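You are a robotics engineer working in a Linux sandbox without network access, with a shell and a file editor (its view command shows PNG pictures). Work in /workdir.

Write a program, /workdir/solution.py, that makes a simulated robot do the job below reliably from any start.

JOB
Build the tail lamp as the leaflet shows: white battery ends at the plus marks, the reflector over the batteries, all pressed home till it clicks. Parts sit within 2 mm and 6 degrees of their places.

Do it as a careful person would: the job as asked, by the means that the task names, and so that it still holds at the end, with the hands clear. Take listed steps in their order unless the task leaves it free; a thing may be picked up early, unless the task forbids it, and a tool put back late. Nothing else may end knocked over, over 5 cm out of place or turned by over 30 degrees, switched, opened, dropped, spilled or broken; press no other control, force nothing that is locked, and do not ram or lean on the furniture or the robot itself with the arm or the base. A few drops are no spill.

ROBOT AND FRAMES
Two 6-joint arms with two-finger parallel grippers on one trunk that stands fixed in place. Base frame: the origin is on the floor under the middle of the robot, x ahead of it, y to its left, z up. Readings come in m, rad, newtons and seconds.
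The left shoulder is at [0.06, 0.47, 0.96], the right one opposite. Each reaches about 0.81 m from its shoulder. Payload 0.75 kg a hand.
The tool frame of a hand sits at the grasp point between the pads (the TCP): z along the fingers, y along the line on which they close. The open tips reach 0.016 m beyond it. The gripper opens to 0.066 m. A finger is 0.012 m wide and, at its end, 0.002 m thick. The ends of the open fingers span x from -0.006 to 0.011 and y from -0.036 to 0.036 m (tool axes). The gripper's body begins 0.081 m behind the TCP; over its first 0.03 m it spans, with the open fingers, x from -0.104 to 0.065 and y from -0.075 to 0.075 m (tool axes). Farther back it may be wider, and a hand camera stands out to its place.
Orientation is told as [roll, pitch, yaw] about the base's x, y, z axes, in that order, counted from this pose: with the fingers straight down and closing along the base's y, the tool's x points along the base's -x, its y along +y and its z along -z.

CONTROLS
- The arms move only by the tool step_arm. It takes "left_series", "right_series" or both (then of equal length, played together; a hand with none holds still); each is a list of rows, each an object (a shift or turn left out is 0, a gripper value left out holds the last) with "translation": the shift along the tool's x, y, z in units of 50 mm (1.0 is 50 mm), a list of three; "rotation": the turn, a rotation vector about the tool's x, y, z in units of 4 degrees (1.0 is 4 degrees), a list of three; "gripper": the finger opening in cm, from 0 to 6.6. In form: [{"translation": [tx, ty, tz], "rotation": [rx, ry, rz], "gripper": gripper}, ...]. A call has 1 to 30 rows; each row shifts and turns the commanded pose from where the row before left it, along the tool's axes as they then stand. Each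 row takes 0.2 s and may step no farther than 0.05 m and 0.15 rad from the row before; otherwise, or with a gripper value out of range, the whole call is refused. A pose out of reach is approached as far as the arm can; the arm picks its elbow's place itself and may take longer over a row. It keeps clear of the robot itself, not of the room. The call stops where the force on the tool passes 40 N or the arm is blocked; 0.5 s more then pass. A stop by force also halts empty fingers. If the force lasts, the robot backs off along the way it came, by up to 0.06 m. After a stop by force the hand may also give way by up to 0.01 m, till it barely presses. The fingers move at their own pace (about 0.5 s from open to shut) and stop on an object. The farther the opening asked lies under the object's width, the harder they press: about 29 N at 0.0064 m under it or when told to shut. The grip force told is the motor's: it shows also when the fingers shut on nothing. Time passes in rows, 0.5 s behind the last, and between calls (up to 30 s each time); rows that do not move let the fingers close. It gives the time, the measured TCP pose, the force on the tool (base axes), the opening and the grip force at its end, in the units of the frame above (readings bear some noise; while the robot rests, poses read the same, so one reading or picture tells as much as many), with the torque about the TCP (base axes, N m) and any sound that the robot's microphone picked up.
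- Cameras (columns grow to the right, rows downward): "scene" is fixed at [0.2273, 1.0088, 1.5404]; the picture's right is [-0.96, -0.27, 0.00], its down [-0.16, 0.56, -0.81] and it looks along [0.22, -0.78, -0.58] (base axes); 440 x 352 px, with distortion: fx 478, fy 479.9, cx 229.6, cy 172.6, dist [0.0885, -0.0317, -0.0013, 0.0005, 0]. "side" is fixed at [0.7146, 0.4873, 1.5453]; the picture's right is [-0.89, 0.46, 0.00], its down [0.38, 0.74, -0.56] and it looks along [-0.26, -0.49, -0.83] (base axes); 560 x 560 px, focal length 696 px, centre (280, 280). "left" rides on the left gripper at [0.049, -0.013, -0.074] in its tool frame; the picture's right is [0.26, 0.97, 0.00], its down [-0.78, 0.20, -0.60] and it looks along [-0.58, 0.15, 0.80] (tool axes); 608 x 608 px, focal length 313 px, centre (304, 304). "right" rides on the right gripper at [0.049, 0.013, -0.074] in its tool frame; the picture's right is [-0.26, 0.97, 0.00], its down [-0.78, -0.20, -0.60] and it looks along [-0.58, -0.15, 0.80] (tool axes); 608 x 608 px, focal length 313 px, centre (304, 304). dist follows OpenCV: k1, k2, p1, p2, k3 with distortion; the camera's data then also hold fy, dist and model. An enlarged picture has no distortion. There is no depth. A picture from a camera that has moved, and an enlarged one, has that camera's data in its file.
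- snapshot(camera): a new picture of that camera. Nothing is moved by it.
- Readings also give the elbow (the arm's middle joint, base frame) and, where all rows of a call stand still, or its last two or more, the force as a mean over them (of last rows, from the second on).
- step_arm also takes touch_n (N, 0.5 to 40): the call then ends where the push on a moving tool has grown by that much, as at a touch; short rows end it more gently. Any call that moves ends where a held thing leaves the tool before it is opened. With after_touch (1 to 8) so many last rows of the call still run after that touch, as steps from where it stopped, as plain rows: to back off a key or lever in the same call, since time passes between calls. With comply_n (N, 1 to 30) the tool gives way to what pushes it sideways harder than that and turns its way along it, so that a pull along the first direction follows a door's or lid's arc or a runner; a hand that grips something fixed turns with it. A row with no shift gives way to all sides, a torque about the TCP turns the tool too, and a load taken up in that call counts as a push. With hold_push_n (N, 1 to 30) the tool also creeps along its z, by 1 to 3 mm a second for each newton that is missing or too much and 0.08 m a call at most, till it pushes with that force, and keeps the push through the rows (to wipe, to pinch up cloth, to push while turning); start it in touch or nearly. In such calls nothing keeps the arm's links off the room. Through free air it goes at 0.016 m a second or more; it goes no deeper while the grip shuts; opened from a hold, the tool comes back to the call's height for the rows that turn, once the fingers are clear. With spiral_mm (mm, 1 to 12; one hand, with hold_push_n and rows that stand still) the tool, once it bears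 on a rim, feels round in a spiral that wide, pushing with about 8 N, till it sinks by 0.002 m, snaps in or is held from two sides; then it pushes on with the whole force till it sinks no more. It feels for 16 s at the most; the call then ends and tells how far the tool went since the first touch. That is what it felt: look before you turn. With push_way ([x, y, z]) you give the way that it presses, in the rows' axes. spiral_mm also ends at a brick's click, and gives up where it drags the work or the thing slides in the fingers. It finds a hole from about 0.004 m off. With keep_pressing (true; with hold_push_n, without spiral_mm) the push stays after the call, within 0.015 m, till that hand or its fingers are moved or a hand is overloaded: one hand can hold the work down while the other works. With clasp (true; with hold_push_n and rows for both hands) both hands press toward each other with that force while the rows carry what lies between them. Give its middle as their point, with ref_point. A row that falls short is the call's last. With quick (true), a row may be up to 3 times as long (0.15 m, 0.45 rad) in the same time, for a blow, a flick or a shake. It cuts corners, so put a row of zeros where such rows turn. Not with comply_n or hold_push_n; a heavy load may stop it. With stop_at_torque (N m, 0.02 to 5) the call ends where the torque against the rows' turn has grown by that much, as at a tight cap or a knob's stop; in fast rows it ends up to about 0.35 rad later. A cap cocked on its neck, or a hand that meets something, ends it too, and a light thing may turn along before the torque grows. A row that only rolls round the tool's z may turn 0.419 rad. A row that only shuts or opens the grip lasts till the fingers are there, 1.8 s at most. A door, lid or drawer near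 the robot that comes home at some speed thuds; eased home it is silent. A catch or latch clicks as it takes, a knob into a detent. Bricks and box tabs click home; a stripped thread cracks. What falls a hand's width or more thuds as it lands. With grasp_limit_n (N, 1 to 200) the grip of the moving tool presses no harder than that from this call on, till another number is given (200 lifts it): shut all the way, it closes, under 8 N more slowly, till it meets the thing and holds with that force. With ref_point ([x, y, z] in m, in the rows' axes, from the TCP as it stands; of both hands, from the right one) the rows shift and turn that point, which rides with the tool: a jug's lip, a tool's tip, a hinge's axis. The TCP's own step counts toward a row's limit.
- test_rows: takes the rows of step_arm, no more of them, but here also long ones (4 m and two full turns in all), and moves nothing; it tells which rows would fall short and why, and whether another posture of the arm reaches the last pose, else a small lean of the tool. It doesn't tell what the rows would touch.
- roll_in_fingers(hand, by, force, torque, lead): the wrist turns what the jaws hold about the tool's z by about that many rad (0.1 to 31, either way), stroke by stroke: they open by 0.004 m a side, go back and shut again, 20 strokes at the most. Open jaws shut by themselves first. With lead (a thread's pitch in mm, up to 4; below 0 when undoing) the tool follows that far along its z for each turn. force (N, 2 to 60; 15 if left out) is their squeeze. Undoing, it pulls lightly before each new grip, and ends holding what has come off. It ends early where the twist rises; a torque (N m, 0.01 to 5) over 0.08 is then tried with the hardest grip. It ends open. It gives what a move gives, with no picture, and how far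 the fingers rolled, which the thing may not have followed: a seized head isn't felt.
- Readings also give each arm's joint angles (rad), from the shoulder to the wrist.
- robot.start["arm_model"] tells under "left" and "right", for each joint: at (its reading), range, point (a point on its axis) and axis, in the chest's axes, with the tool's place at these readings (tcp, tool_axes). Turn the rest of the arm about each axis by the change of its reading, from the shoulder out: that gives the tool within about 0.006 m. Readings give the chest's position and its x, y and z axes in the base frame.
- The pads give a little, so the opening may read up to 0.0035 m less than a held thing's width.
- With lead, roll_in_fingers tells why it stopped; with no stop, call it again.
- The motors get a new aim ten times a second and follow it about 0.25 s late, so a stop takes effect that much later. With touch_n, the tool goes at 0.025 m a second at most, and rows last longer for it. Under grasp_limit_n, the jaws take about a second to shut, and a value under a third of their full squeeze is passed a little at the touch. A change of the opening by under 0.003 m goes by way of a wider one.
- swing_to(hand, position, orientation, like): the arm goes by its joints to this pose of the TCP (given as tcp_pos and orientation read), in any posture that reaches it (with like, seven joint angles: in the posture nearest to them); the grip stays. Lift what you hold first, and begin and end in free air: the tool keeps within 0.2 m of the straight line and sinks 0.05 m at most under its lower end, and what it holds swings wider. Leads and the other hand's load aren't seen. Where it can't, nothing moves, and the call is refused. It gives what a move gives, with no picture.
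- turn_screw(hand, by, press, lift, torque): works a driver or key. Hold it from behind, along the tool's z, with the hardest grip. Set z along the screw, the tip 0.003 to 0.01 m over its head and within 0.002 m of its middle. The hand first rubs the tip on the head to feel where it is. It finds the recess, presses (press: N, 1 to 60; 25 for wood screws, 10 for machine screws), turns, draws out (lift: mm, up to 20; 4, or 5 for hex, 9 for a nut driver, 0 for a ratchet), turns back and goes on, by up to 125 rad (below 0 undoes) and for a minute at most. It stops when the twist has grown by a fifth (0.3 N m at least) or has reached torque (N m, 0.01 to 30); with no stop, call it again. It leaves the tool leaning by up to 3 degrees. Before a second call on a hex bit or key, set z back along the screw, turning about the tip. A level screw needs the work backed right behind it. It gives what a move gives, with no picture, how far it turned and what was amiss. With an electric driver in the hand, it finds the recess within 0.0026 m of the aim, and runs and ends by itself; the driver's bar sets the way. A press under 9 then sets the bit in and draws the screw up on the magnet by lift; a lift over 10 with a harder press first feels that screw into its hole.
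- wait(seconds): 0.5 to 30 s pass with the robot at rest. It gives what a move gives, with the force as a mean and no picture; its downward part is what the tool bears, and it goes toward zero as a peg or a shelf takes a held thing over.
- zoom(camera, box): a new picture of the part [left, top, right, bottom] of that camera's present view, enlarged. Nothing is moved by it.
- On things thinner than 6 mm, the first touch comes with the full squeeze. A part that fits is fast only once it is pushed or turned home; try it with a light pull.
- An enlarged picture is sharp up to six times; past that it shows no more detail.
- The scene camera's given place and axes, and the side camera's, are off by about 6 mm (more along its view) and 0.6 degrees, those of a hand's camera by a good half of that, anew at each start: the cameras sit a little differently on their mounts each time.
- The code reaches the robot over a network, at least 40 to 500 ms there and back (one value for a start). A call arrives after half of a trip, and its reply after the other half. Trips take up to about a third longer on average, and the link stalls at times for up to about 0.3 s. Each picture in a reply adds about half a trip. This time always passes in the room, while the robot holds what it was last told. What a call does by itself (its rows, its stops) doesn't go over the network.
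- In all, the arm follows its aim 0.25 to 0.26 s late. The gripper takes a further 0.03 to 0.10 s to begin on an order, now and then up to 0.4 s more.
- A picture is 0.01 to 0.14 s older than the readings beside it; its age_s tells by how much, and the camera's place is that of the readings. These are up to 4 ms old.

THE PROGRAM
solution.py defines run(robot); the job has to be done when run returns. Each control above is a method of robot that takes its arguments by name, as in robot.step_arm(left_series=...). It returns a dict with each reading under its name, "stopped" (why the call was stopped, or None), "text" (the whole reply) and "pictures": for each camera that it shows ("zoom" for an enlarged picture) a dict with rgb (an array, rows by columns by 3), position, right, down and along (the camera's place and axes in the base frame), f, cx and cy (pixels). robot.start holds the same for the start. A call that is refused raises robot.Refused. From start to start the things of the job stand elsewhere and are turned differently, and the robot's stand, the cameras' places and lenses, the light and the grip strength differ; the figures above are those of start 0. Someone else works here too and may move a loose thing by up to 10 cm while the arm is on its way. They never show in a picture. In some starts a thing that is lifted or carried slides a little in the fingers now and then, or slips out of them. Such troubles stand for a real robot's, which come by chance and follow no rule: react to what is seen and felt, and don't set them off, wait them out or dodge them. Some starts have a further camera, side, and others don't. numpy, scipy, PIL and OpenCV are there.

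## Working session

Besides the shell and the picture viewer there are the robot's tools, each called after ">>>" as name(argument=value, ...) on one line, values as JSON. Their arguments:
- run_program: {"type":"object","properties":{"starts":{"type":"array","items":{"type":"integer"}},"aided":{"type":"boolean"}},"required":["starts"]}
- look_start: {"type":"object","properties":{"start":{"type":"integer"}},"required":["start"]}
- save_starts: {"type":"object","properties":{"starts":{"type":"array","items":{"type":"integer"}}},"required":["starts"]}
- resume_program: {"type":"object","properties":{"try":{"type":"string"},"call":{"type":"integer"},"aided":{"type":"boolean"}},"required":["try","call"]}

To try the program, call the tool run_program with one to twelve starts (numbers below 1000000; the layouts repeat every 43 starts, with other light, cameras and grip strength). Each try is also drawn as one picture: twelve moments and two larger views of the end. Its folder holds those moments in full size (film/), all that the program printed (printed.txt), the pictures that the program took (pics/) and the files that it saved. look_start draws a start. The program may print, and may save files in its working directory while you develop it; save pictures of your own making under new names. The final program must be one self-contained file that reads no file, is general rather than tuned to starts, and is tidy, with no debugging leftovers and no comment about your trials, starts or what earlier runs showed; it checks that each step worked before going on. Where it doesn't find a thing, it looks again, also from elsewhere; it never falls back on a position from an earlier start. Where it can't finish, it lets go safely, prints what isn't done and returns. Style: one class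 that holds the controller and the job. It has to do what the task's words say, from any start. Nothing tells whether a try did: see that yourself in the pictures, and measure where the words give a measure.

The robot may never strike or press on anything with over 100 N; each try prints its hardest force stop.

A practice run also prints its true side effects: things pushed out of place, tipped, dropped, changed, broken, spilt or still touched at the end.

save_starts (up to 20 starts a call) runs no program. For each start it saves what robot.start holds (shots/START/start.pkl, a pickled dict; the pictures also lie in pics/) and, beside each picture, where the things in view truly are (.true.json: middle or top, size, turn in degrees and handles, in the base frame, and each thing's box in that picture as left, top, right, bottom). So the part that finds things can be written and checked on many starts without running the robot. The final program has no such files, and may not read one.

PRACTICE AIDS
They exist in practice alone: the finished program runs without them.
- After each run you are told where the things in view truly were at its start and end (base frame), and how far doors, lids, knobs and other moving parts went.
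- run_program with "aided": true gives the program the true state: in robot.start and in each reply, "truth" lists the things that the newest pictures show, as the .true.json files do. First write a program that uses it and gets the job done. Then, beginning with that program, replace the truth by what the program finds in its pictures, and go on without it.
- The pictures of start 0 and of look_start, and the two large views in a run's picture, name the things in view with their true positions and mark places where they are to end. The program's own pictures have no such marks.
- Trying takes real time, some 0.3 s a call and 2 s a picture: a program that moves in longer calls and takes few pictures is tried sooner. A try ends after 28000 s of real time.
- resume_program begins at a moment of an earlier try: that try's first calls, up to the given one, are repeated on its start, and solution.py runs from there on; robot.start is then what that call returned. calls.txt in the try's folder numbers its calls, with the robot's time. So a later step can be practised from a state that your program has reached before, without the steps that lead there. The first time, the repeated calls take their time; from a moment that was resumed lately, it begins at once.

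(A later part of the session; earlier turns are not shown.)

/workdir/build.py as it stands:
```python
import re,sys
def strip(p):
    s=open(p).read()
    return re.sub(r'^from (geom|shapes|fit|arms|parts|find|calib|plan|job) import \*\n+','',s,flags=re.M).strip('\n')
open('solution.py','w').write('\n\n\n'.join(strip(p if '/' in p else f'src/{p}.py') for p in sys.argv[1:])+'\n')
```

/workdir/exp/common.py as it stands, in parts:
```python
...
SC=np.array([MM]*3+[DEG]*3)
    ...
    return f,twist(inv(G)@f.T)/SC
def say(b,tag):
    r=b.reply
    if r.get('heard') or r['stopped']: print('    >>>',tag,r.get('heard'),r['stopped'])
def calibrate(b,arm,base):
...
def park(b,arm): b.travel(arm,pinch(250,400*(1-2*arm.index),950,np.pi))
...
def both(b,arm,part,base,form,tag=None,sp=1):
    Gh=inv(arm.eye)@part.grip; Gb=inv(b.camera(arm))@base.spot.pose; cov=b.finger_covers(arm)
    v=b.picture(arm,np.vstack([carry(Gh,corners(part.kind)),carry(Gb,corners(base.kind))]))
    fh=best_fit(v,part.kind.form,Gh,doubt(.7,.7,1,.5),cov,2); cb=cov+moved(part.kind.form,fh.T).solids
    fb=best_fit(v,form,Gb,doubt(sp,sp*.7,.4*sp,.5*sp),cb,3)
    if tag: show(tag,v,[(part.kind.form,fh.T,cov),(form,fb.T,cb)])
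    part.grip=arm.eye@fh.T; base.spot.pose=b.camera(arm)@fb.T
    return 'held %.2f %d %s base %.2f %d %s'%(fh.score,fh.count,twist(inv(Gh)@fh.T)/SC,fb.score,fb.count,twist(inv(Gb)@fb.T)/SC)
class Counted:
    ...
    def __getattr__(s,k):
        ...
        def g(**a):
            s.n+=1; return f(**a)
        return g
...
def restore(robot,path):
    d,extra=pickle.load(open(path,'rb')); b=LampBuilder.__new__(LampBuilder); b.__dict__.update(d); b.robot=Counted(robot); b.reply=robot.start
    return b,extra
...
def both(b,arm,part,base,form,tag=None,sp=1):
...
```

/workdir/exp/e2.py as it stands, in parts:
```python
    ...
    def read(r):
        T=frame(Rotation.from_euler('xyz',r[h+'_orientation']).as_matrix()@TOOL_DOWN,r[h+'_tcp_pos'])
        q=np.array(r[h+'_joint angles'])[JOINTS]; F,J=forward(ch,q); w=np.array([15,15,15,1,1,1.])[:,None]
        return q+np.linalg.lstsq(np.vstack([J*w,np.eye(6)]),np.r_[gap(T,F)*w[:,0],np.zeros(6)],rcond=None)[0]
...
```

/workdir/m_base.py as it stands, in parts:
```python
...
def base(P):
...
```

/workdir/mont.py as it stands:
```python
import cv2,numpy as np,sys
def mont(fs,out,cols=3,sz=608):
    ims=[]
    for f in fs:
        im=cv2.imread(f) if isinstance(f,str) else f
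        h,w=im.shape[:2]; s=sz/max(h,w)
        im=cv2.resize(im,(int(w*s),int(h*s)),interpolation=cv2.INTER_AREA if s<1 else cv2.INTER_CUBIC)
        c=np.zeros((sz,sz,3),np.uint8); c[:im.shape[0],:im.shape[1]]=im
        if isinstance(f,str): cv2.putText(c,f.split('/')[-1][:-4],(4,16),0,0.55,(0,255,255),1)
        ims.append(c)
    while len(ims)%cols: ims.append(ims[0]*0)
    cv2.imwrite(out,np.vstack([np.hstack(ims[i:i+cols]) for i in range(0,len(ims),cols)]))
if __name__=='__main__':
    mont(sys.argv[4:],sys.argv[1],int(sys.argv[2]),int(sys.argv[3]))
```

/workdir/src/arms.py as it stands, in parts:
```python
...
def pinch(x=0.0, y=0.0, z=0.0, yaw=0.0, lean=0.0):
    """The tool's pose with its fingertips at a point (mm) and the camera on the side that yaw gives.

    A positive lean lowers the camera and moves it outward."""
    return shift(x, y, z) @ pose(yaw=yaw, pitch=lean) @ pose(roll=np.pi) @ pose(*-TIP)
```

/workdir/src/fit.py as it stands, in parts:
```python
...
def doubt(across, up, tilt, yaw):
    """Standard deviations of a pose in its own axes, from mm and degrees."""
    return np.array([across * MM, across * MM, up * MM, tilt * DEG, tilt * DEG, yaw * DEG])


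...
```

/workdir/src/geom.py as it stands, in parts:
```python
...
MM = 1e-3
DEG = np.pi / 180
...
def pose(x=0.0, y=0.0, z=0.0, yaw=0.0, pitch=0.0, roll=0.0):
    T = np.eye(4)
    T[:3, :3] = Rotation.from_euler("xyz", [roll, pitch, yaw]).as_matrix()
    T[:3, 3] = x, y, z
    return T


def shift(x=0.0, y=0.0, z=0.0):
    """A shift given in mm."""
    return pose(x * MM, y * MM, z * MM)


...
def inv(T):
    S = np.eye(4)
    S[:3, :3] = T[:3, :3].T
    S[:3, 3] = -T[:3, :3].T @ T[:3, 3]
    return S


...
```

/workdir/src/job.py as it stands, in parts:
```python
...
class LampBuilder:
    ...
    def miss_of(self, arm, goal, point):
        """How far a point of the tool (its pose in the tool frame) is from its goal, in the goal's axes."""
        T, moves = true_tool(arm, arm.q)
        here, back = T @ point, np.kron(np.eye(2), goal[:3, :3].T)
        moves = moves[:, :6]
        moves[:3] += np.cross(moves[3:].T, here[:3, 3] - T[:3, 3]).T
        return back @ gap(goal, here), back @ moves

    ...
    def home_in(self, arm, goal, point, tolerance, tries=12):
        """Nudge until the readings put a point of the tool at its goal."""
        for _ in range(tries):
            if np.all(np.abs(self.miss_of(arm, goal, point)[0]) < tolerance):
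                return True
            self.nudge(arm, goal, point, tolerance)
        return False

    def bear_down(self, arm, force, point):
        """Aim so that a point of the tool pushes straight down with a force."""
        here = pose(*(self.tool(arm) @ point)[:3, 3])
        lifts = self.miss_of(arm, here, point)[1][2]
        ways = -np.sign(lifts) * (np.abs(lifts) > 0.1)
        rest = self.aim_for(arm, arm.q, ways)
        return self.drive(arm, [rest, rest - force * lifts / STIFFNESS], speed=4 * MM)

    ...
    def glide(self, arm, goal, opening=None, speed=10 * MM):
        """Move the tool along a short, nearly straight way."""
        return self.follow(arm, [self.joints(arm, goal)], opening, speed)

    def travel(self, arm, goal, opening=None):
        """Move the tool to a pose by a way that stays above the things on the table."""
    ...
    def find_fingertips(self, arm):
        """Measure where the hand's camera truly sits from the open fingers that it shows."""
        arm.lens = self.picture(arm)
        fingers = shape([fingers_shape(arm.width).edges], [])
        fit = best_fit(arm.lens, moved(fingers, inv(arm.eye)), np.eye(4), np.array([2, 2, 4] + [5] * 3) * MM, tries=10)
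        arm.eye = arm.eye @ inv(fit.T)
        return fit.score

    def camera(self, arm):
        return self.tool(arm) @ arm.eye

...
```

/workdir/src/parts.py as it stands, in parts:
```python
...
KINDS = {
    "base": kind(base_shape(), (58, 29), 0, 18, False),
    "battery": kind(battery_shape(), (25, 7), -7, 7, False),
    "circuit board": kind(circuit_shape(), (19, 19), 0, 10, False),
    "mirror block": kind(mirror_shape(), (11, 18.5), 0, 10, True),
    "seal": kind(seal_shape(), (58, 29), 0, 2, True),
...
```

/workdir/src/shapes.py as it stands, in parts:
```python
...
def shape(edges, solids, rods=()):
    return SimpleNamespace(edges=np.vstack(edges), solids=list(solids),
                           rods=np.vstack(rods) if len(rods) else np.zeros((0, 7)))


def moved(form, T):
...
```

>>> run_program(starts=[16], aided=true)

```text
start 16: the program ran to its end; ended at 891 s after 394 calls; force stops 0; side effects: none; picture: runs/014_start16/film.png
truly, at the start (base frame, m): lamp base middle [0.326, 0.064, 0.749], turned 109.0 degrees; mirror block middle [0.469, 0.212, 0.745], turned -13.0 degrees; white seal middle [0.367, 0.263, 0.759], turned -62.0 degrees; green battery middle [0.322, -0.076, 0.757], turned -77.0 degrees; green battery middle [0.366, -0.066, 0.757], turned 103.0 degrees; circuit board middle [0.277, 0.253, 0.763], turned -62.0 degrees; red lens middle [0.502, -0.019, 0.753], turned -41.0 degrees; red reflector middle [0.307, 0.197, 0.761], turned -62.0 degrees; ribbed board middle [0.344, -0.071, 0.748], turned -77.0 degrees; dome nut middle [0.526, 0.433, 0.756], turned -90.0 degrees; ribbed board middle [0.335, 0.246, 0.749], turned -62.0 degrees; amber reflector middle [0.63, 0.433, 0.78], turned 0.0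 degrees; pedal end plate middle [0.576, 0.465, 0.759], turned -90.0 degrees; dome nut middle [0.526, 0.497, 0.756], turned -90.0 degrees; peg board middle [0.608, 0.465, 0.752], turned -90.0 degrees; amber reflector middle [0.63, 0.497, 0.78], turned 0.0 degrees
truly, at the end (base frame, m): lamp base middle [0.337, 0.072, 0.749], turned 106.0 degrees; mirror block middle [0.473, 0.206, 0.745], turned -12.0 degrees; white seal middle [0.337, 0.072, 0.746], turned 107.0 degrees; green battery middle [0.331, 0.046, 0.754], turned 107.0 degrees; green battery middle [0.356, 0.054, 0.754], turned 106.0 degrees; circuit board middle [0.329, 0.1, 0.757], turned 106.0 degrees; red lens middle [0.337, 0.072, 0.761], turned 107.0 degrees; red reflector middle [0.345, 0.047, 0.775], turned 106.0 degrees; ribbed board middle [0.335, 0.246, 0.749], turned -62.0 degrees; dome nut middle [0.526, 0.433, 0.756], turned -90.0 degrees; dome nut middle [0.526, 0.497, 0.756], turned -90.0 degrees; pedal end plate middle [0.576, 0.465, 0.759], turned -90.0 degrees; dust cap middle [0.498, 0.62, 0.75], turned -90.0 degrees; ribbed board middle [0.343, -0.071, 0.748], turned -77.0 degrees; amber reflector middle [0.63, 0.433, 0.78], turned 0.0 degrees; peg board middle [0.608, 0.465, 0.752], turned -90.0 degrees
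[-0.03 -0.01  0.02 -0.04  0.02  0.01] base 0.52 73 [ 0.31 -0.11 -0.01 -0.03 -0.07  0.17] 
      miss [ 0.54 -0.31  1.25 -0.27  0.23  0.09]
    >>> press 5 snap None
      miss 5 [ 0.27 -0.58  0.12 -0.29  0.37  0.08] [-0.8  2.5  9.1] 0.0573
      miss 12 [-0.09 -0.62 -0.13  0.    0.58  0.34] [ 3.1 -1.4 19.1] 0.0573
      miss 22 [-1.55 -0.36 -0.77  0.55  1.23  0.97] [ 2.7 -1.3 29.6] 0.0573
  pressed held 0.48 648 [ 0.21 -0.25  0.4  -0.7  -0.57 -0.05] base 0.52 18 [-1.55 -0.06 -0.18 -0.06 -0.06  0.43] [ 0.22 -0.56 -0.19 -0.08  0.72  0.5 ]
  after [('lamp base', [0.338, 0.074, 0.749], [0.74, 0.758], 0), ('red lens', [0.338, 0.074, 0.761], [0.748, 0.774], 0)]
  base 0.5577710685346483 580
#### checkpoint 6a call 348
===== reflector 0 0 0.0
reflector far 0.6 233 [-4.49 -0.98  1.01  0.01 -0.07  0.47]
reflector near 0.58 233 [-0.2  -0.02 -0.12 -0.24 -0.02  0.21]
  down [ 0.85 -0.67  0.89  0.09 -0.16 -0.17] [ 0.85 -0.67  0.89  0.09 -0.16 -0.17] True
  width 0.0429 32.8
  held 0.62 199 [ 0.14 -0.15  0.14 -0.04  0.18 -0.18] 0.0429
  high held 0.57 199 [ 0.07  0.05 -0.12  0.02 -0.06  0.06] base 0.62 190 [ 0.4  -0.68 -0.   -0.23  0.15  0.05] [ 0.97  0.72  1.33  0.04  1.08 -0.26]
  low held 0.48 198 [ 0.73 -0.14  1.29 -0.22 -1.3   0.36] base 0.55 161 [-0.31  0.71  0.01 -0.14  0.05 -0.11] 
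      miss [ 1.11 -1.25  1.36 -0.41 -1.44  0.41] 18.299999999999955
  low held 0.50 198 [-0.54  0.21 -0.85  0.03  0.82 -0.26] base 0.58 211 [-0.17 -0.17 -0.15  0.1  -0.13  0.22] 
      miss [-0.58  0.35 -0.47 -0.42  0.75 -0.58] 11.299999999999955
  low held 0.47 198 [ 0.02  0.02 -0.    0.07  0.06 -0.04] base 0.58 176 [-0.14 -0.05  0.04  0.04 -0.09 -0.  ] 
      miss [ 0.25  0.21 -0.04 -0.43  0.74  0.16] 4.2000000000000455
#### checkpoint 6b call 381
  in [-0.19  0.31  1.84 -0.17  0.26 -0.2 ] [-7.   8.8  3.1] held 0.49 198 [-0.01 -0.02 -0.   -0.06  0.03 -0.03] base 0.59 210 [-0.06  0.13  0.1  -0.    0.05 -0.06] 
      miss [-0.17  0.14  1.71 -0.22  0.24 -0.16]
      miss 5 [-0.07  0.17  0.8  -0.14  0.27 -0.09] [ 2.7 -2.4 10. ] 0.0429
      miss 12 [-0.15  0.09  0.66 -0.12  0.4  -0.12] [ 0.4 -0.8 16.7] 0.0429
      miss 22 [-0.19  0.05  0.36 -0.02  0.43 -0.13] [ 1.1 -2.3 25.5] 0.0429
  pressed held 0.58 198 [ 0.1   0.02  0.05  0.03 -0.19  0.09] base 0.57 176 [-0.24 -0.04 -0.61  0.03 -0.   -0.1 ] [ 0.16  0.08  1.02 -0.02  0.24  0.07]
  after [('lamp base', [0.337, 0.072, 0.749], [0.74, 0.758], 0), ('red reflector', [0.345, 0.047, 0.775], [0.772, 0.779], 0)]
  base 0.5203385852248974 677
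```

```bash
cd /workdir && cat runs/014*/printed.txt | cut -c1-230
```

```text
0.5731531762573587
cal 0.51 1362 [-6.11  6.17 -1.76  1.11  1.88  3.88]
cal 0.44 1448 [ 1.99  1.45 -0.36  0.94  0.24  0.25]
cal 0.48 1286 [ 0.66 -0.56  0.05 -0.29 -0.05 -0.08]
cal 0.42 1355 [ 0.    0.03  0.33  0.19 -0.06  0.25]
cal 0.47 1548 [ 0.   -0.28  0.16  0.03  0.13  0.03]
cal 0.45 1544 [ 0.55 -0.51 -0.22 -0.   -0.14  0.01]
#### checkpoint 0a call 20
===== battery -6 0 0.0
battery far 0.41 164 [-5.09  3.9  -0.34 -0.    0.07  0.86]
battery near 0.41 164 [ 0.51  0.57 -0.46  0.    0.46  0.06]
  down [-0.46  0.18 -0.99 -0.02  0.35 -0.02] [-0.46  0.18 -0.99 -0.02  0.35 -0.02] True
  width 0.0131 33.4
  held 0.43 115 [-0.39 -0.22 -0.26  0.    0.26 -0.41] 0.0131
  high held 0.50 115 [ 0.01  0.34 -0.08 -0.    0.17  0.35] base 0.46 917 [ 0.61 -0.24 -0.1  -0.23 -0.1  -0.13] [ 1.03  0.8   1.23  0.01  1.2  -0.13]
  low held 0.47 114 [-0.05  0.05 -0.12  0.    0.07 -0.12] base 0.44 842 [-0.25  0.01  0.2   0.05  0.14  0.03] 
      miss [-0.1   0.06 -1.35  0.07  0.03 -0.21] 2.799999999999997
#### checkpoint 0b call 36
  in [ 1.62 -0.04  2.44 -0.05 -0.4   0.04] [-2.4  4.1  6.8] held 0.46 114 [-0.1  -0.64 -0.08  0.   -1.03  0.16] base 0.42 824 [ 1.27 -0.73 -0.21 -0.04 -0.09 -1.18] 
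      miss [ 0.01 -0.43  2.61  0.   -1.35  1.38]
    >>> press 5 snap None
      miss 5 [ 0.18 -0.14  0.77  0.01 -1.24  1.48] [-2.9  5.3  7.1] 0.0131
      miss 12 [ 0.19 -0.22 -0.26 -0.04 -1.03  1.71] [ 0.4  0.5 16. ] 0.0131
      miss 22 [ 0.06 -0.31 -1.13  0.11 -0.72  1.95] [ 0.7 -0.4 24.3] 0.0132
  pressed held 0.46 115 [ 0.26 -0.06  0.84 -0.    0.59  0.14] base 0.41 815 [ 0.2   0.06 -0.44  0.01  0.13  0.19] [ 0.12 -0.35  0.09  0.09 -0.26  1.9 ]
  after [('lamp base', [0.324, 0.065, 0.749], [0.74, 0.758], 0), ('green battery', [0.319, 0.039, 0.754], [0.746, 0.762], 8), ('green battery', [0.366, -0.066, 0.757], [0.749, 0.765], 5)]
  base 0.45757938315870145 1334
#### checkpoint 1a call 48
===== battery -9 180 0.0
battery far 0.43 156 [ 4.95 -4.53 -0.12 -0.   -0.64  0.65]
battery near 0.43 157 [ 0.06 -0.3   0.66 -0.    0.08 -0.1 ]
  down [-2.36 -2.04  0.24  0.04  0.5   0.26] [-2.36 -2.04  0.24  0.04  0.5   0.26] True
  width 0.0131 32.7
  held 0.51 108 [ 0.3   0.14  0.51 -0.    0.41  0.46] 0.0131
  high held 0.57 108 [ 0.01  0.18  0.06 -0.   -0.17 -0.41] base 0.44 629 [-0.86 -0.01  0.27 -0.28 -0.03  0.1 ] [0.95 0.62 1.58 0.09 0.78 2.85]
  low held 0.52 108 [-0.01 -0.    0.01 -0.   -0.12 -0.11] base 0.42 630 [ 0.34 -0.1   0.16  0.15 -0.15  0.01] 
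      miss [ 0.17  0.87  0.31 -0.2  -0.08  0.38] 31.30000000000001
  low held 0.52 108 [ 0.02  0.01 -0.04  0.   -0.12 -0.03] base 0.42 624 [-0.27  0.08 -0.08  0.02  0.05 -0.04] 
      miss [ 0.72  0.22  0.24 -0.41 -0.35  0.29] 3.9000000000000057
  low held 0.53 108 [ 0.   -0.01  0.01  0.    0.02 -0.03] base 0.41 623 [ 0.07  0.08 -0.09 -0.01 -0.05 -0.04] 
      miss [-0.12 -0.16  0.47 -0.51 -0.04  0.24] 2.1999999999999886
#### checkpoint 1b call 85
  in [-1.88 -0.88  3.55 -0.46  0.36 -0.08] [-3.8  6.5  9.1] held 0.37 107 [-0.53 -0.21 -0.81  0.   -0.01 -0.2 ] base 0.41 641 [-1.68 -0.89  0.09 -0.05  0.04  0.39] 
      miss [-0.84 -0.07  2.63 -0.41  0.32 -0.66]
      miss 5 [-0.87 -0.1   2.34 -0.51  0.34 -0.69] [ 2.7 -5.7  9.2] 0.0131
    >>> press 12 snap None
      miss 12 [-0.41 -0.11 -0.37 -0.5   0.15 -0.73] [ 3.7 -4.6 13.2] 0.0132
      miss 22 [ 1.75 -0.04 -2.3  -0.66 -0.43 -1.04] [-2.3  0.6 22.5] 0.0131
  pressed held 0.41 107 [ 0.87  0.37  1.38 -0.   -0.64  0.15] base 0.41 622 [ 2.23  0.02 -0.49  0.04  0.08  0.06] [ 0.36  0.35 -0.45 -0.7  -1.14 -0.95]
  after [('lamp base', [0.326, 0.069, 0.749], [0.74, 0.758], 0), ('green battery', [0.32, 0.043, 0.754], [0.746, 0.762], 8), ('green battery', [0.345, 0.051, 0.754], [0.746, 0.762], 9)]
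  base 0.43116759805973104 1316
#### checkpoint 2a call 97
===== circuit board 0 180 0.0
circuit board far 0.53 392 [-5.68  1.63  0.76 -0.1   0.27  1.18]
circuit board near 0.52 392 [-0.07  0.22  0.29  0.11  0.05  0.02]
  down [ 0.59  0.26 -0.13  0.12 -0.12  0.07] [ 0.59  0.26 -0.13  0.12 -0.12  0.07] True
  width 0.0366 33.2
  held 0.56 333 [-0.32  0.1   0.42 -0.39 -0.23  0.13] 0.0366
      (wide search) 0.35
  high held 0.50 334 [-0.05  0.01  0.02  0.08  0.48  0.11] base 0.35 439 [ 0.07 -0.04  0.14 -0.35 -0.08 -0.09] [0.95 0.57 1.69 0.05 0.85 2.89]
      (wide search) 0.36
  low held 0.47 334 [-0.14 -0.03  0.18 -0.03  0.08 -0.06] base 0.36 401 [ 0.2  -0.16 -0.    0.03 -0.1   0.07] 
      miss [-0.21 -0.37  0.08  0.25  0.2  -0.02] 4.099999999999966
#### checkpoint 2b call 116
  in [-0.76 -0.44  0.98 -0.03  0.26  0.03] [-1.7  3.2  3.8] held 0.52 334 [-0.06 -0.01  0.27  0.02 -0.22 -0.01] base 0.38 442 [-0.13 -0.16 -0.11  0.09  0.14 -0.09] 
      miss [-0.71 -0.22  1.43 -0.1  -0.1   0.1 ]
    >>> press 5 snap None
      miss 5 [-0.22 -0.03  0.41 -0.03 -0.17  0.19] [-1.6  2.1  6.8] 0.0366
      miss 12 [-0.17 -0.15  0.21 -0.04 -0.14  0.19] [ 0.   0.6 15. ] 0.0366
      miss 22 [-0.19 -0.15 -0.08 -0.08 -0.09  0.18] [-0.7 -0.1 26.2] 0.0366
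  pressed held 0.51 334 [ 0.03 -0.02  0.08  0.11  0.18 -0.05] base 0.40 468 [-0.02 -0.11 -0.39  0.05  0.09  0.08] [-0.16 -0.09  0.44 -0.03  0.    0.04]
  after [('lamp base', [0.326, 0.069, 0.749], [0.74, 0.758], 0), ('circuit board', [0.317, 0.096, 0.757], [0.752, 0.762], 0)]
  base 0.477305143671344 1036
#### checkpoint 3a call 128
===== mirror block 0 180 0.0
mirror block far 0.36 230 [-2.86 -4.33  1.15  0.1  -1.74  0.76]
mirror block near 0.3 241 [ 0.6   0.43 -0.29  0.14 -1.3   0.14]
  down [-1.58  1.1  -6.87  0.1   0.48 -0.33] [-5.92  2.41 -6.97  0.14  0.93  0.19] False
  width 0.0 24.3
  held 0.29 196 [ 2.28  2.4   0.28 -0.7   1.03  0.2 ] 0.0
  high held 0.11 193 [ 0.32  0.64  0.08 -0.04 -0.27  0.12] base 0.47 730 [-0.43  0.19  0.19  0.1  -0.29  0.01] [0.94 0.55 1.69 0.03 0.93 2.88]
  low held 0.16 202 [-0.19 -0.26 -1.52  0.04 -0.29 -0.05] base 0.46 695 [ 0.11 -0.1  -0.25 -0.08  0.07 -0.02] 
      miss [-0.81 -0.65 -1.46 -0.09 -0.07  0.1 ] 15.199999999999989
  low held 0.16 205 [-0.03 -0.71 -0.99 -0.15 -0.08 -0.05] base 0.46 696 [ 0.32  0.16 -0.17 -0.03  0.01  0.02] 
      miss [-0.78 -0.59 -1.19 -0.05 -0.03  0.01] 9.100000000000023
  low held 0.15 206 [ 0.45 -1.13 -0.54 -0.32  0.23 -0.15] base 0.46 697 [-0.09 -0.23  0.19 -0.04 -0.04 -0.07] 
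      miss [ 1.12 -0.48 -0.94 -0.17  0.38  0.3 ] 17.19999999999999
  low held 0.17 213 [-0.41 -0.49 -0.38 -0.33 -0.15 -0.09] base 0.46 691 [ 0.44 -0.3  -0.09  0.04 -0.06  0.19] 
      miss [-0.92 -0.42 -0.55 -0.55  0.59  0.14] 3.400000000000034
  low held 0.15 217 [-0.77 -0.49 -0.79 -0.1  -0.31 -0.37] base 0.46 687 [-0.52  0.6  -0.04 -0.01  0.06 -0.15] 
      miss [-0.46 -0.5  -0.78 -0.24 -0.32  0.43] 19.0
#### checkpoint 3b call 181
  in [-0.44  0.68 -1.41 -0.01  0.16  0.4 ] [ 0.1 -2.   2.4] held 0.19 196 [-0.61 -1.14  0.06  0.74  0.24 -0.11] base 0.45 707 [-0.05 -0.15  0.05 -0.05  0.06 -0.03] 
      miss [-1.01 -0.3  -1.38  0.78  0.34  0.32]
      miss 5 [ 2.91  0.86 -6.16  0.99 -0.39  0.31] [ 1.  -1.8  2.1] 0.0
      miss 12 [  9.3    2.96 -13.87   1.32  -1.65   0.22] [-1.5  1.7  6.8] 0.0
      miss 22 [  9.57   2.62 -14.46   1.24  -1.64   0.07] [-1.3  0.8 25.1] 0.0
  pressed held 0.12 219 [ 0.26  1.57 -0.06 -0.55  0.04 -0.09] base 0.46 796 [ 0.94 -0.31 -0.36  0.07  0.14 -0.05] [  8.88   4.54 -14.01   0.63  -1.74   0.03]
  after [('lamp base', [0.341, 0.073, 0.749], [0.74, 0.758], 0), ('mirror block', [0.473, 0.206, 0.745], [0.74, 0.75], 0)]
      (wide search) 0.25
  base 0.24889383138832785 1002
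#### checkpoint 4a call 193
===== seal 0 0 0.0
seal far 0.7 704 [-7.21  0.87  1.96 -0.27 -0.2   1.48]
seal near 0.65 663 [-0.12  0.22  0.79 -0.17 -0.05  0.02]
  down [ 0.63 -0.06 -0.06  0.25  0.09 -0.07] [ 0.63 -0.06 -0.06  0.25  0.09 -0.07] True
  width 0.0568 32.8
  held 0.57 631 [-0.09 -0.06  1.66  0.88  0.17  0.08] 0.0568
      (wide search) 0.36
  high held 0.61 631 [-0.06  0.04 -0.01 -0.02 -0.05  0.  ] base 0.36 1454 [ 0.66 -2.52  0.24  0.25 -0.53  0.07] [ 0.96  0.69  1.49  0.01  0.93 -0.29]
  low held 0.64 631 [-0.05  0.02  0.03 -0.07 -0.06  0.01] base 0.37 1229 [ 0.09  0.22 -0.17 -0.24  0.08 -0.06] 
      miss [-0.03 -0.39  0.41  0.49 -0.01 -0.1 ] 6.800000000000011
  low held 0.66 631 [ 0.01  0.01 -0.01 -0.01  0.02  0.  ] base 0.39 1276 [ 0.27  0.6  -0.13  0.1   0.07  0.26] 
      miss [-0.34 -0.74  0.84  0.4  -0.08 -0.36] 11.600000000000023
  low held 0.63 631 [ 0.    0.    0.01  0.01 -0.01 -0.01] base 0.38 1225 [ 0.59  0.21 -0.13 -0.12 -0.08  0.32] 
      miss [-0.58 -0.44  0.15  0.47 -0.3  -0.39] 23.5
      (wide search) 0.36
  low held 0.66 631 [ 0.01 -0.   -0.02 -0.02  0.03 -0.  ] base 0.36 1274 [-0.19 -0.29  0.28 -0.31 -0.    0.02] 
      miss [ 0.11  0.31  0.25  0.86 -0.4   0.09] 3.199999999999932
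      (wide search) 0.35
  low held 0.64 631 [-0.    0.01  0.    0.02 -0.01 -0.01] base 0.35 1247 [-0.   -0.37 -0.1  -0.1   0.06  0.16] 
      miss [-0.44  0.1   0.55  0.4  -0.23 -0.22] 38.30000000000007
  low held 0.65 631 [-0.01 -0.03  0.02 -0.03 -0.01  0.05] base 0.39 1322 [ 0.75  1.19  0.08  0.28 -0.02 -0.33] 
      miss [ 0.91 -0.94  0.34 -0.14  0.04  0.39] 39.89999999999998
#### checkpoint 4b call 263
  in [-0.49 -1.14  6.48 -0.16  0.35  0.38] [-4.9  7.6 12.3] held 0.61 631 [ 0.    0.01  0.02  0.04 -0.37 -0.01] base 0.38 1219 [-0.3  -0.21 -0.36 -0.22 -0.05  0.07] 
      miss [-0.18 -0.96  6.85  0.1   0.03  0.3 ]
      miss 5 [-1.87 -0.69  6.77  0.19  0.42 -0.2 ] [ 5.6 -5.9 11.9] 0.0568
      miss 12 [-1.66 -0.45  6.55  0.39  0.53  0.  ] [ 1.8  0.  17.8] 0.0568
      miss 22 [-0.99  0.3   3.93  0.75  0.84  0.3 ] [ 5.  -4.1 21.4] 0.0568
      (wide search) 0.36
  pressed held 0.58 630 [-0.1   0.06  1.12  1.95 -0.45  0.12] base 0.36 1212 [-0.99  0.88  0.01 -0.07 -0.09 -0.27] [-0.07 -0.55  5.04  2.77  0.48  0.68]
  after [('lamp base', [0.338, 0.073, 0.749], [0.74, 0.758], 0), ('white seal', [0.338, 0.073, 0.746], [0.745, 0.747], 0)]
  base 0.4556547408446371 1777
#### checkpoint 5a call 275
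===== lens 24 180 0.0
lens far 0.59 537 [-4.42  3.29  1.72 -0.5   0.12  0.81]
lens near 0.55 636 [ 0.38 -0.12  0.23 -0.13 -0.05 -0.03]
  down [-0.56  0.34 -0.93  0.13 -0.09 -0.2 ] [-0.56  0.34 -0.93  0.13 -0.09 -0.2 ] True
  width 0.0573 33.0
  held 0.51 647 [ 0.04  0.26  0.3   0.23 -0.04 -0.19] 0.0573
  high held 0.47 648 [-0.05 -0.08  0.06 -0.26  0.06 -0.02] base 0.43 48 [ 3.05 -1.88  0.06  0.09  0.1  -0.09] [ 1.    0.94  1.   -0.08  1.58  2.91]
  low held 0.46 648 [-0.02 -0.02  0.05 -0.12  0.01  0.01] base 0.45 58 [-1.63  0.11 -0.19 -0.04 -0.14  0.29] 
      miss [ 1.38  0.04  0.09 -0.22 -0.42 -0.06] 7.5
  low held 0.46 648 [ 0.02  0.   -0.01  0.01 -0.01  0.02] base 0.51 71 [-0.71  0.37 -0.05 -0.03 -0.14  0.11] 
      miss [-0.33 -0.69 -0.14 -0.06 -0.32 -0.11] 35.60000000000002
  low held 0.47 648 [ 0. -0.  0. -0. -0.  0.] base 0.50 71 [ 0.18  0.49  0.09 -0.02 -0.09 -0.03] 
      miss [-0.1  -0.58 -0.25  0.12 -0.27 -0.04] 2.5
  low held 0.46 648 [-0.   -0.   -0.   -0.02  0.    0.  ] base 0.52 65 [-0.06  0.21  0.01 -0.01 -0.08 -0.01] 
      miss [ 0.32 -0.49  0.15  0.23 -0.3  -0.15] 4.300000000000068
  low held 0.46 648 [ 0.    0.   -0.    0.01  0.    0.  ] base 0.51 68 [ 0.15  0.22  0.04 -0.01 -0.07 -0.01] 
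      miss [ 0.09 -0.42 -0.51  0.23 -0.1  -0.06] 9.799999999999955
  low held 0.46 648 [-0.   -0.   -0.01  0.01 -0.    0.01] base 0.53 65 [-0.12  0.36  0.04 -0.03 -0.07  0.12] 
      miss [ 0.35 -0.24 -0.81 -0.05  0.89 -0.13] 32.89999999999998
#### checkpoint 5b call 336
  in [ 0.87 -0.4   1.22 -0.26  0.13  0.26] [-6.  10.1  3.7] held 0.47 648 [-0.03 -0.01  0.02 -0.04  0.02  0.01] base 0.52 73 [ 0.31 -0.11 -0.01 -0.03 -0.07  0.17] 
      miss [ 0.54 -0.31  1.25 -0.27  0.23  0.09]
    >>> press 5 snap None
      miss 5 [ 0.27 -0.58  0.12 -0.29  0.37  0.08] [-0.8  2.5  9.1] 0.0573
      miss 12 [-0.09 -0.62 -0.13  0.    0.58  0.34] [ 3.1 -1.4 19.1] 0.0573
      miss 22 [-1.55 -0.36 -0.77  0.55  1.23  0.97] [ 2.7 -1.3 29.6] 0.0573
  pressed held 0.48 648 [ 0.21 -0.25  0.4  -0.7  -0.57 -0.05] base 0.52 18 [-1.55 -0.06 -0.18 -0.06 -0.06  0.43] [ 0.22 -0.56 -0.19 -0.08  0.72  0.5 ]
  after [('lamp base', [0.338, 0.074, 0.749], [0.74, 0.758], 0), ('red lens', [0.338, 0.074, 0.761], [0.748, 0.774], 0)]
  base 0.5577710685346483 580
#### checkpoint 6a call 348
===== reflector 0 0 0.0
reflector far 0.6 233 [-4.49 -0.98  1.01  0.01 -0.07  0.47]
reflector near 0.58 233 [-0.2  -0.02 -0.12 -0.24 -0.02  0.21]
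  down [ 0.85 -0.67  0.89  0.09 -0.16 -0.17] [ 0.85 -0.67  0.89  0.09 -0.16 -0.17] True
  width 0.0429 32.8
  held 0.62 199 [ 0.14 -0.15  0.14 -0.04  0.18 -0.18] 0.0429
  high held 0.57 199 [ 0.07  0.05 -0.12  0.02 -0.06  0.06] base 0.62 190 [ 0.4  -0.68 -0.   -0.23  0.15  0.05] [ 0.97  0.72  1.33  0.04  1.08 -0.26]
  low held 0.48 198 [ 0.73 -0.14  1.29 -0.22 -1.3   0.36] base 0.55 161 [-0.31  0.71  0.01 -0.14  0.05 -0.11] 
      miss [ 1.11 -1.25  1.36 -0.41 -1.44  0.41] 18.299999999999955
  low held 0.50 198 [-0.54  0.21 -0.85  0.03  0.82 -0.26] base 0.58 211 [-0.17 -0.17 -0.15  0.1  -0.13  0.22] 
      miss [-0.58  0.35 -0.47 -0.42  0.75 -0.58] 11.299999999999955
  low held 0.47 198 [ 0.02  0.02 -0.    0.07  0.06 -0.04] base 0.58 176 [-0.14 -0.05  0.04  0.04 -0.09 -0.  ] 
      miss [ 0.25  0.21 -0.04 -0.43  0.74  0.16] 4.2000000000000455
#### checkpoint 6b call 381
  in [-0.19  0.31  1.84 -0.17  0.26 -0.2 ] [-7.   8.8  3.1] held 0.49 198 [-0.01 -0.02 -0.   -0.06  0.03 -0.03] base 0.59 210 [-0.06  0.13  0.1  -0.    0.05 -0.06] 
      miss [-0.17  0.14  1.71 -0.22  0.24 -0.16]
      miss 5 [-0.07  0.17  0.8  -0.14  0.27 -0.09] [ 2.7 -2.4 10. ] 0.0429
      miss 12 [-0.15  0.09  0.66 -0.12  0.4  -0.12] [ 0.4 -0.8 16.7] 0.0429
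      miss 22 [-0.19  0.05  0.36 -0.02  0.43 -0.13] [ 1.1 -2.3 25.5] 0.0429
  pressed held 0.58 198 [ 0.1   0.02  0.05  0.03 -0.19  0.09] base 0.57 176 [-0.24 -0.04 -0.61  0.03 -0.   -0.1 ] [ 0.16  0.08  1.02 -0.02  0.24  0.07]
  after [('lamp base', [0.337, 0.072, 0.749], [0.74, 0.758], 0), ('red reflector', [0.345, 0.047, 0.775], [0.772, 0.779], 0)]
  base 0.5203385852248974 677
```

```bash
cd /workdir && python3 - <<'E'
s=open('exp/common.py').read()
s=s.replace("""            s.n+=1; return f(**a)""","""            s.n+=1; r=f(**a)
            if r.get('heard') or r.get('stopped'): print('   [call',s.n,'heard',r.get('heard'),'stopped',r.get('stopped'),']')
            return r""").replace("def say(b,tag):\n    r=b.reply\n","def say(b,tag):\n    return\n")
open('exp/common.py','w').write(s)
E
cat > exp/e7.py <<'E'
def run(robot):
    b,(P,form)=restore(robot,'/workdir/runs/014_start16/ck_4b.pkl'); arm=b.arms[0]; get=lambda n:[p for p in P if p.name==n]; base=get('base')[0]; part=get('seal')[0]
    seat=shift(0,0,5); entry=6.5
    form=shape([KINDS['base'].form.edges,moved(KINDS['circuit board'].form,shift(29,0,12)).edges],form.solids[:-1],[form.rods])
    at=lambda h,x=0,y=0:base.spot.pose@seat@shift(x,y,h); miss=lambda h:-b.miss_of(arm,at(h),part.grip)[0]/SC
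    for k in range(16):
        b.glide(arm,at(entry+6)@inv(part.grip),speed=4*MM); both(b,arm,part,base,form)
        b.home_in(arm,at(entry+2),part.grip,doubt(.6,1,1,.4),6); s=both(b,arm,part,base,form); m0=miss(entry)
        b.glide(arm,at(entry-3)@inv(part.grip),speed=2*MM); m1=miss(0); both(b,arm,part,base,form); m2=miss(0)
        print(k,'before',m0,'read',m1[:3],'seen',m2,s[-60:-38])
        if m2[2]>entry-1.5:
            b.bear_down(arm,5,part.grip); both(b,arm,part,base,form); print('        pressed',miss(0))
E
python3 build.py geom shapes fit arms parts calib job exp/common.py exp/e7.py
```

```text
(no output)
```

>>> resume_program(try="014_start16", call=263, aided=true)

```text
start 16: the program ran to its end; ended at 2108 s after 320 calls; force stops 0; side effects: lamp circuit is still touched; picture: runs/015_start16/film.png
truly, at the start (base frame, m): lamp base middle [0.326, 0.064, 0.749], turned 109.0 degrees; mirror block middle [0.469, 0.212, 0.745], turned -13.0 degrees; white seal middle [0.367, 0.263, 0.759], turned -62.0 degrees; green battery middle [0.322, -0.076, 0.757], turned -77.0 degrees; green battery middle [0.366, -0.066, 0.757], turned 103.0 degrees; circuit board middle [0.277, 0.253, 0.763], turned -62.0 degrees; red lens middle [0.502, -0.019, 0.753], turned -41.0 degrees; red reflector middle [0.307, 0.197, 0.761], turned -62.0 degrees; ribbed board middle [0.344, -0.071, 0.748], turned -77.0 degrees; dome nut middle [0.526, 0.433, 0.756], turned -90.0 degrees; ribbed board middle [0.335, 0.246, 0.749], turned -62.0 degrees; amber reflector middle [0.63, 0.433, 0.78], turned 0.0 degrees; pedal end plate middle [0.576, 0.465, 0.759], turned -90.0 degrees; dome nut middle [0.526, 0.497, 0.756], turned -90.0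 degrees; peg board middle [0.608, 0.465, 0.752], turned -90.0 degrees; amber reflector middle [0.63, 0.497, 0.78], turned 0.0 degrees
truly, at the end (base frame, m): lamp base middle [0.233, 0.152, 0.749], turned -86.0 degrees; mirror block middle [0.468, 0.215, 0.745], turned -12.0 degrees; white seal middle [0.364, 0.289, 0.759], turned -81.0 degrees; green battery middle [0.244, 0.176, 0.754], turned -86.0 degrees; green battery middle [0.219, 0.174, 0.754], turned -87.0 degrees; circuit board middle [-0.031, 0.329, 0.985], turned 39.0 degrees; red lens middle [0.502, -0.019, 0.753], turned -41.0 degrees; red reflector middle [0.287, 0.246, 0.761], turned -80.0 degrees; ribbed board middle [0.342, -0.071, 0.748], turned -77.0 degrees; ribbed board middle [0.328, 0.285, 0.749], turned -82.0 degrees
91   96.35  -15.21  -45.92    1.73]
      (wide search) 0.25
      (wide search) 0.25
      (wide search) 0.21
8 before [ 39.63 -29.29  64.53  -7.19 -22.94   7.27] read [ 61.99 -24.55  57.37] seen [ 64.3  -24.33  52.54  -3.3  -22.21   5.52] 8  0.07] base 0.25 563
      (wide search) 0.0
        pressed [ 93.37 -81.51 117.03 -21.45 -40.98  13.43]
      (wide search) 0.25
      (wide search) 0.26
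      (wide search) 0.31
9 before [ 79.91 -25.14  64.8   -6.96 -27.25   5.79] read [111.09 -28.48  68.15] seen [113.22 -23.18  66.59  -7.09 -31.93   7.1 ] 9 -0.04] base 0.26 290
      (wide search) 0.0
        pressed [154.07 -87.41 166.49 -32.5  -52.87  12.15]
      (wide search) 0.31
      (wide search) 0.32
      (wide search) 0.32
10 before [103.15 -14.82  68.9   -8.46 -29.27   7.01] read [148.77 -17.04  70.74] seen [151.06 -14.51  71.13  -7.77 -36.8   10.77] 7 -0.13] base 0.32 338
      (wide search) 0.0
        pressed [201.95 -66.83 194.55 -37.4  -59.72  18.17]
      (wide search) 0.0
      (wide search) 0.0
11 before [ 93.75 -43.42  82.75 -21.39 -34.82   6.46] read [145.39 -27.3   91.32] seen [144.46 -26.82  90.6  -12.12 -36.42  12.72] .81 -0.16] base 0.00 0
      (wide search) 0.0
        pressed [181.06 -81.99 224.8  -46.51 -58.03  19.56]
      (wide search) 0.0
      (wide search) 0.0
      (wide search) 0.0
12 before [100.23 -34.8   82.26 -15.96 -28.9   10.27] read [136.72 -21.02  87.37] seen [135.49 -21.9   87.53  -8.46 -29.55  15.17] .65  0.35] base 0.00 0
      (wide search) 0.0
        pressed [177.42 -72.04 198.57 -40.07 -46.31  24.2 ]
      (wide search) 0.0
      (wide search) 0.0
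      (wide search) 0.0
13 before [110.43 -76.52  97.3  -30.07 -43.75   1.75] read [151.08 -63.43 123.36] seen [151.1  -64.11 122.29 -22.78 -43.65  10.17] .32 -0.1 ] base 0.00 0
      (wide search) 0.0
        pressed [166.81 -93.66 295.19 -59.8  -77.61  12.87]
      (wide search) 0.17
      (wide search) 0.0
      (wide search) 0.0
14 before [138.25 -31.81  80.49 -23.28 -29.69  34.84] read [145.   -50.2   86.55] seen [145.09 -51.32  86.   -22.32 -26.76  34.95] .14 -0.33] base 0.00 0
      (wide search) 0.0
        pressed [218.46 -25.93 207.01 -53.62 -45.93  64.9 ]
      (wide search) 0.0
      (wide search) 0.0
      (wide search) 0.0
15 before [204.89  12.75 133.89 -41.73 -52.21  52.9 ] read [228.75  68.98 226.83] seen [228.87  67.05 226.99 -57.34 -33.7   72.61] .09  0.07] base 0.00 0
      (wide search) 0.0
        pressed [215.28 204.41 258.36 -99.34 -54.21 122.07]
```

```bash
cd /workdir && head -20 runs/015*/printed.txt | cut -c1-200; head -5 runs/015*/calls.txt; sed -n 260,265p runs/014*/calls.txt
```

```text
      (wide search) 0.12
      (wide search) 0.12
      (wide search) 0.13
0 before [-4.56 -1.97  3.61  0.78  0.26 -0.11] read [-2.41 -0.73  6.03] seen [-5.74 -3.9   5.97  0.62 -0.51  0.66] 5  0.11] base 0.12 935
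      (wide search) 0.13
        pressed [-5.68 -3.98  5.71  1.05 -0.97  0.77]
      (wide search) 0.12
      (wide search) 0.12
      (wide search) 0.13
1 before [-3.81 -1.62  3.86  1.51  0.65 -0.45] read [-1.22 -1.14  7.4 ] seen [-4.09 -2.37  8.14  0.83 -0.97  0.74] 5 -0.04] base 0.12 940
      (wide search) 0.14
        pressed [-3.89 -2.4   8.34  1.53 -0.98  0.79]
      (wide search) 0.12
      (wide search) 0.13
      (wide search) 0.13
2 before [-4.32 -2.23  0.12  0.68 -2.05  0.62] read [-0.64 -0.63  6.93] seen [-4.46 -2.26  6.09  0.79 -1.77  0.66] 3 -0.  ] base 0.13 855
      (wide search) 0.13
        pressed [-4.31 -2.45  5.87  2.16 -3.02  1.1 ]
      (wide search) 0.12
      (wide search) 0.12
1 3.6 s step_arm
2 8.1 s step_arm
3 8.2 s snapshot
4 16.1 s step_arm
5 18.3 s step_arm
260 608.2 s step_arm
261 611.0 s step_arm
262 613.0 s step_arm
263 613.3 s zoom
264 617.1 s step_arm
265 617.3 s zoom
```

View /workdir/runs/015_start16/film.png

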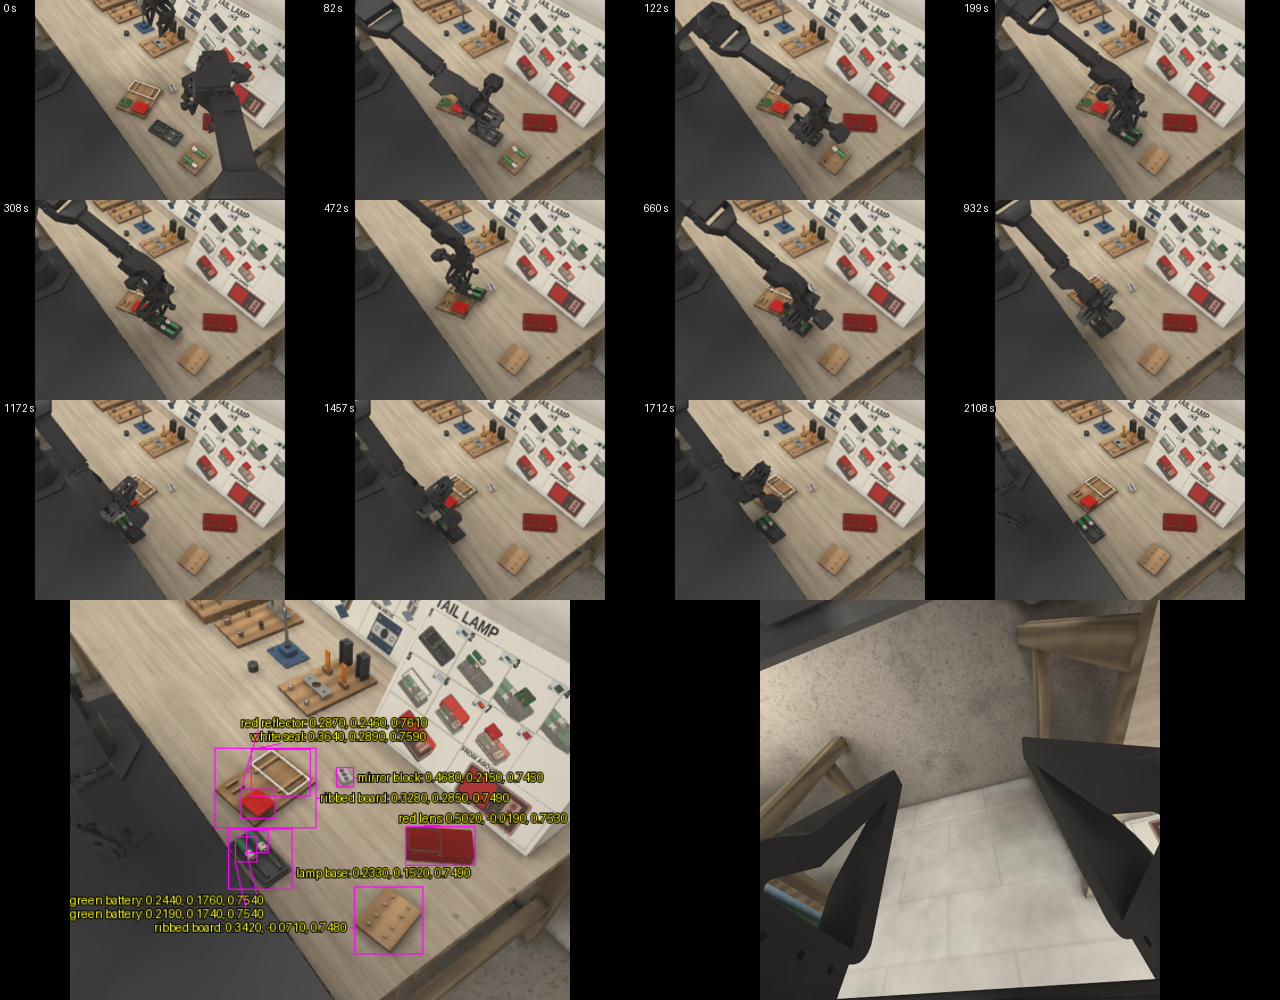

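```bash
cd /workdir && cat > exp/e8.py <<'E'
def run(robot):
    b=LampBuilder(Counted(robot)); L,R=b.arms; out=[]
    park(b,L); park(b,R); print(b.find_fingertips(L),b.find_fingertips(R))
    for arm,y in((L,170),(R,-120)):
        for x,lean in((290,-10),(370,0),(440,12)):
            b.travel(arm,pinch(x,y,1040,np.pi,lean*DEG),0)
            r=b.robot.snapshot(camera=arm.name)
            out.append(dict(arm=arm.index,q=arm.q,pic=r['pictures'][arm.name],truth=r['truth'],width=arm.width,cam=b.camera(arm),eye=arm.eye))
        park(b,arm)
    pickle.dump((out,robot.start['truth']),open('survey.pkl','wb'))
E
python3 build.py geom shapes fit arms parts calib job exp/common.py exp/e8.py
```

```text
(no output)
```

>>> run_program(starts=[0,5], aided=true)

```text
start 0: the program ran to its end; ended at 38 s after 18 calls; force stops 0; side effects: none; picture: runs/016_start0/film.png
truly, at the start (base frame, m): lamp base middle [0.572, 0.085, 0.749], turned -177.0 degrees; mirror block middle [0.425, -0.162, 0.745], turned -157.0 degrees; white seal middle [0.457, 0.208, 0.759], turned -111.0 degrees; green battery middle [0.368, 0.009, 0.757], turned -114.0 degrees; green battery middle [0.409, -0.01, 0.757], turned 66.0 degrees; circuit board middle [0.391, 0.27, 0.763], turned -111.0 degrees; red lens middle [0.564, -0.057, 0.753], turned -6.0 degrees; red reflector middle [0.368, 0.211, 0.761], turned -111.0 degrees; ribbed board middle [0.423, 0.221, 0.749], turned -111.0 degrees; ribbed board middle [0.389, 0.0, 0.748], turned -114.0 degrees; dome nut middle [0.626, 0.383, 0.756], turned -90.0 degrees; dome nut middle [0.626, 0.447, 0.756], turned -90.0 degrees; pedal end plate middle [0.676, 0.415, 0.759], turned -90.0 degrees; amber reflector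 middle [0.73, 0.383, 0.78], turned 0.0 degrees; peg board middle [0.708, 0.415, 0.752], turned -90.0 degrees; dust cap middle [0.598, 0.57, 0.75], turned -90.0 degrees
truly, at the end (base frame, m): lamp base middle [0.572, 0.085, 0.749], turned -177.0 degrees; mirror block middle [0.425, -0.162, 0.745], turned -157.0 degrees; white seal middle [0.457, 0.208, 0.759], turned -111.0 degrees; green battery middle [0.368, 0.009, 0.757], turned -114.0 degrees; green battery middle [0.409, -0.01, 0.757], turned 66.0 degrees; circuit board middle [0.391, 0.27, 0.763], turned -111.0 degrees; red lens middle [0.564, -0.057, 0.753], turned -6.0 degrees; red reflector middle [0.368, 0.211, 0.761], turned -111.0 degrees; ribbed board middle [0.423, 0.221, 0.749], turned -111.0 degrees; dome nut middle [0.626, 0.383, 0.756], turned -90.0 degrees; dome nut middle [0.626, 0.447, 0.756], turned -90.0 degrees; dust cap middle [0.598, 0.57, 0.75], turned -90.0 degrees
0.5979464967795948 0.465292578178184

start 5: the program ran to its end; ended at 45 s after 18 calls; force stops 0; side effects: none; picture: runs/016_start5/film.png
truly, at the start (base frame, m): lamp base middle [0.593, 0.101, 0.749], turned 90.0 degrees; mirror block middle [0.488, 0.115, 0.745], turned 151.0 degrees; white seal middle [0.467, 0.224, 0.759], turned -86.0 degrees; green battery middle [0.431, -0.133, 0.757], turned -107.0 degrees; green battery middle [0.474, -0.147, 0.757], turned 73.0 degrees; circuit board middle [0.381, 0.253, 0.763], turned -86.0 degrees; red lens middle [0.592, -0.118, 0.753], turned -83.0 degrees; red reflector middle [0.385, 0.189, 0.761], turned -86.0 degrees; ribbed board middle [0.453, -0.14, 0.748], turned -107.0 degrees; ribbed board middle [0.431, 0.222, 0.749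], turned -86.0 degrees; dome nut middle [0.626, 0.383, 0.756], turned -90.0 degrees; dome nut middle [0.626, 0.447, 0.756], turned -90.0 degrees; pedal end plate middle [0.676, 0.415, 0.759], turned -90.0 degrees; amber reflector middle [0.73, 0.383, 0.78], turned 0.0 degrees; leaflet middle [0.784, 0.123, 0.873], turned -93.0 degrees; peg board middle [0.708, 0.415, 0.752], turned -90.0 degrees
truly, at the end (base frame, m): lamp base middle [0.593, 0.101, 0.749], turned 90.0 degrees; mirror block middle [0.488, 0.115, 0.745], turned 151.0 degrees; white seal middle [0.467, 0.224, 0.759], turned -86.0 degrees; green battery middle [0.431, -0.133, 0.757], turned -107.0 degrees; green battery middle [0.474, -0.147, 0.757], turned 73.0 degrees; circuit board middle [0.381, 0.253, 0.763], turned -86.0 degrees; red lens middle [0.592, -0.118, 0.753], turned -83.0 degrees; red reflector middle [0.385, 0.189, 0.761], turned -86.0 degrees; ribbed board middle [0.431, 0.222, 0.749], turned -86.0 degrees; ribbed board middle [0.453, -0.14, 0.748], turned -107.0 degrees; dome nut middle [0.626, 0.383, 0.756], turned -90.0 degrees; dome nut middle [0.626, 0.447, 0.756], turned -90.0 degrees; dust cap middle [0.598, 0.57, 0.75], turned -90.0 degrees
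0.5828254423158588 0.5327317836144823
```

```bash
cd /workdir && ls runs/016_start0/pics | head -20; python3 mont.py v/a.png 6 320 $(ls runs/016_start0/pics/*.png | tail -6) $(ls runs/016_start5/pics/*.png | tail -6); python3 mont.py v/b.png 5 380 shots/{0..19}/pics/000_scene.png
```

```text
000_left.json
000_left.png
000_right.json
000_right.png
000_scene.json
000_scene.png
000_side.json
000_side.png
004_left.json
004_left.png
005_right.json
005_right.png
008_left.json
008_left.png
010_left.json
010_left.png
012_left.json
012_left.png
016_right.json
016_right.png
```

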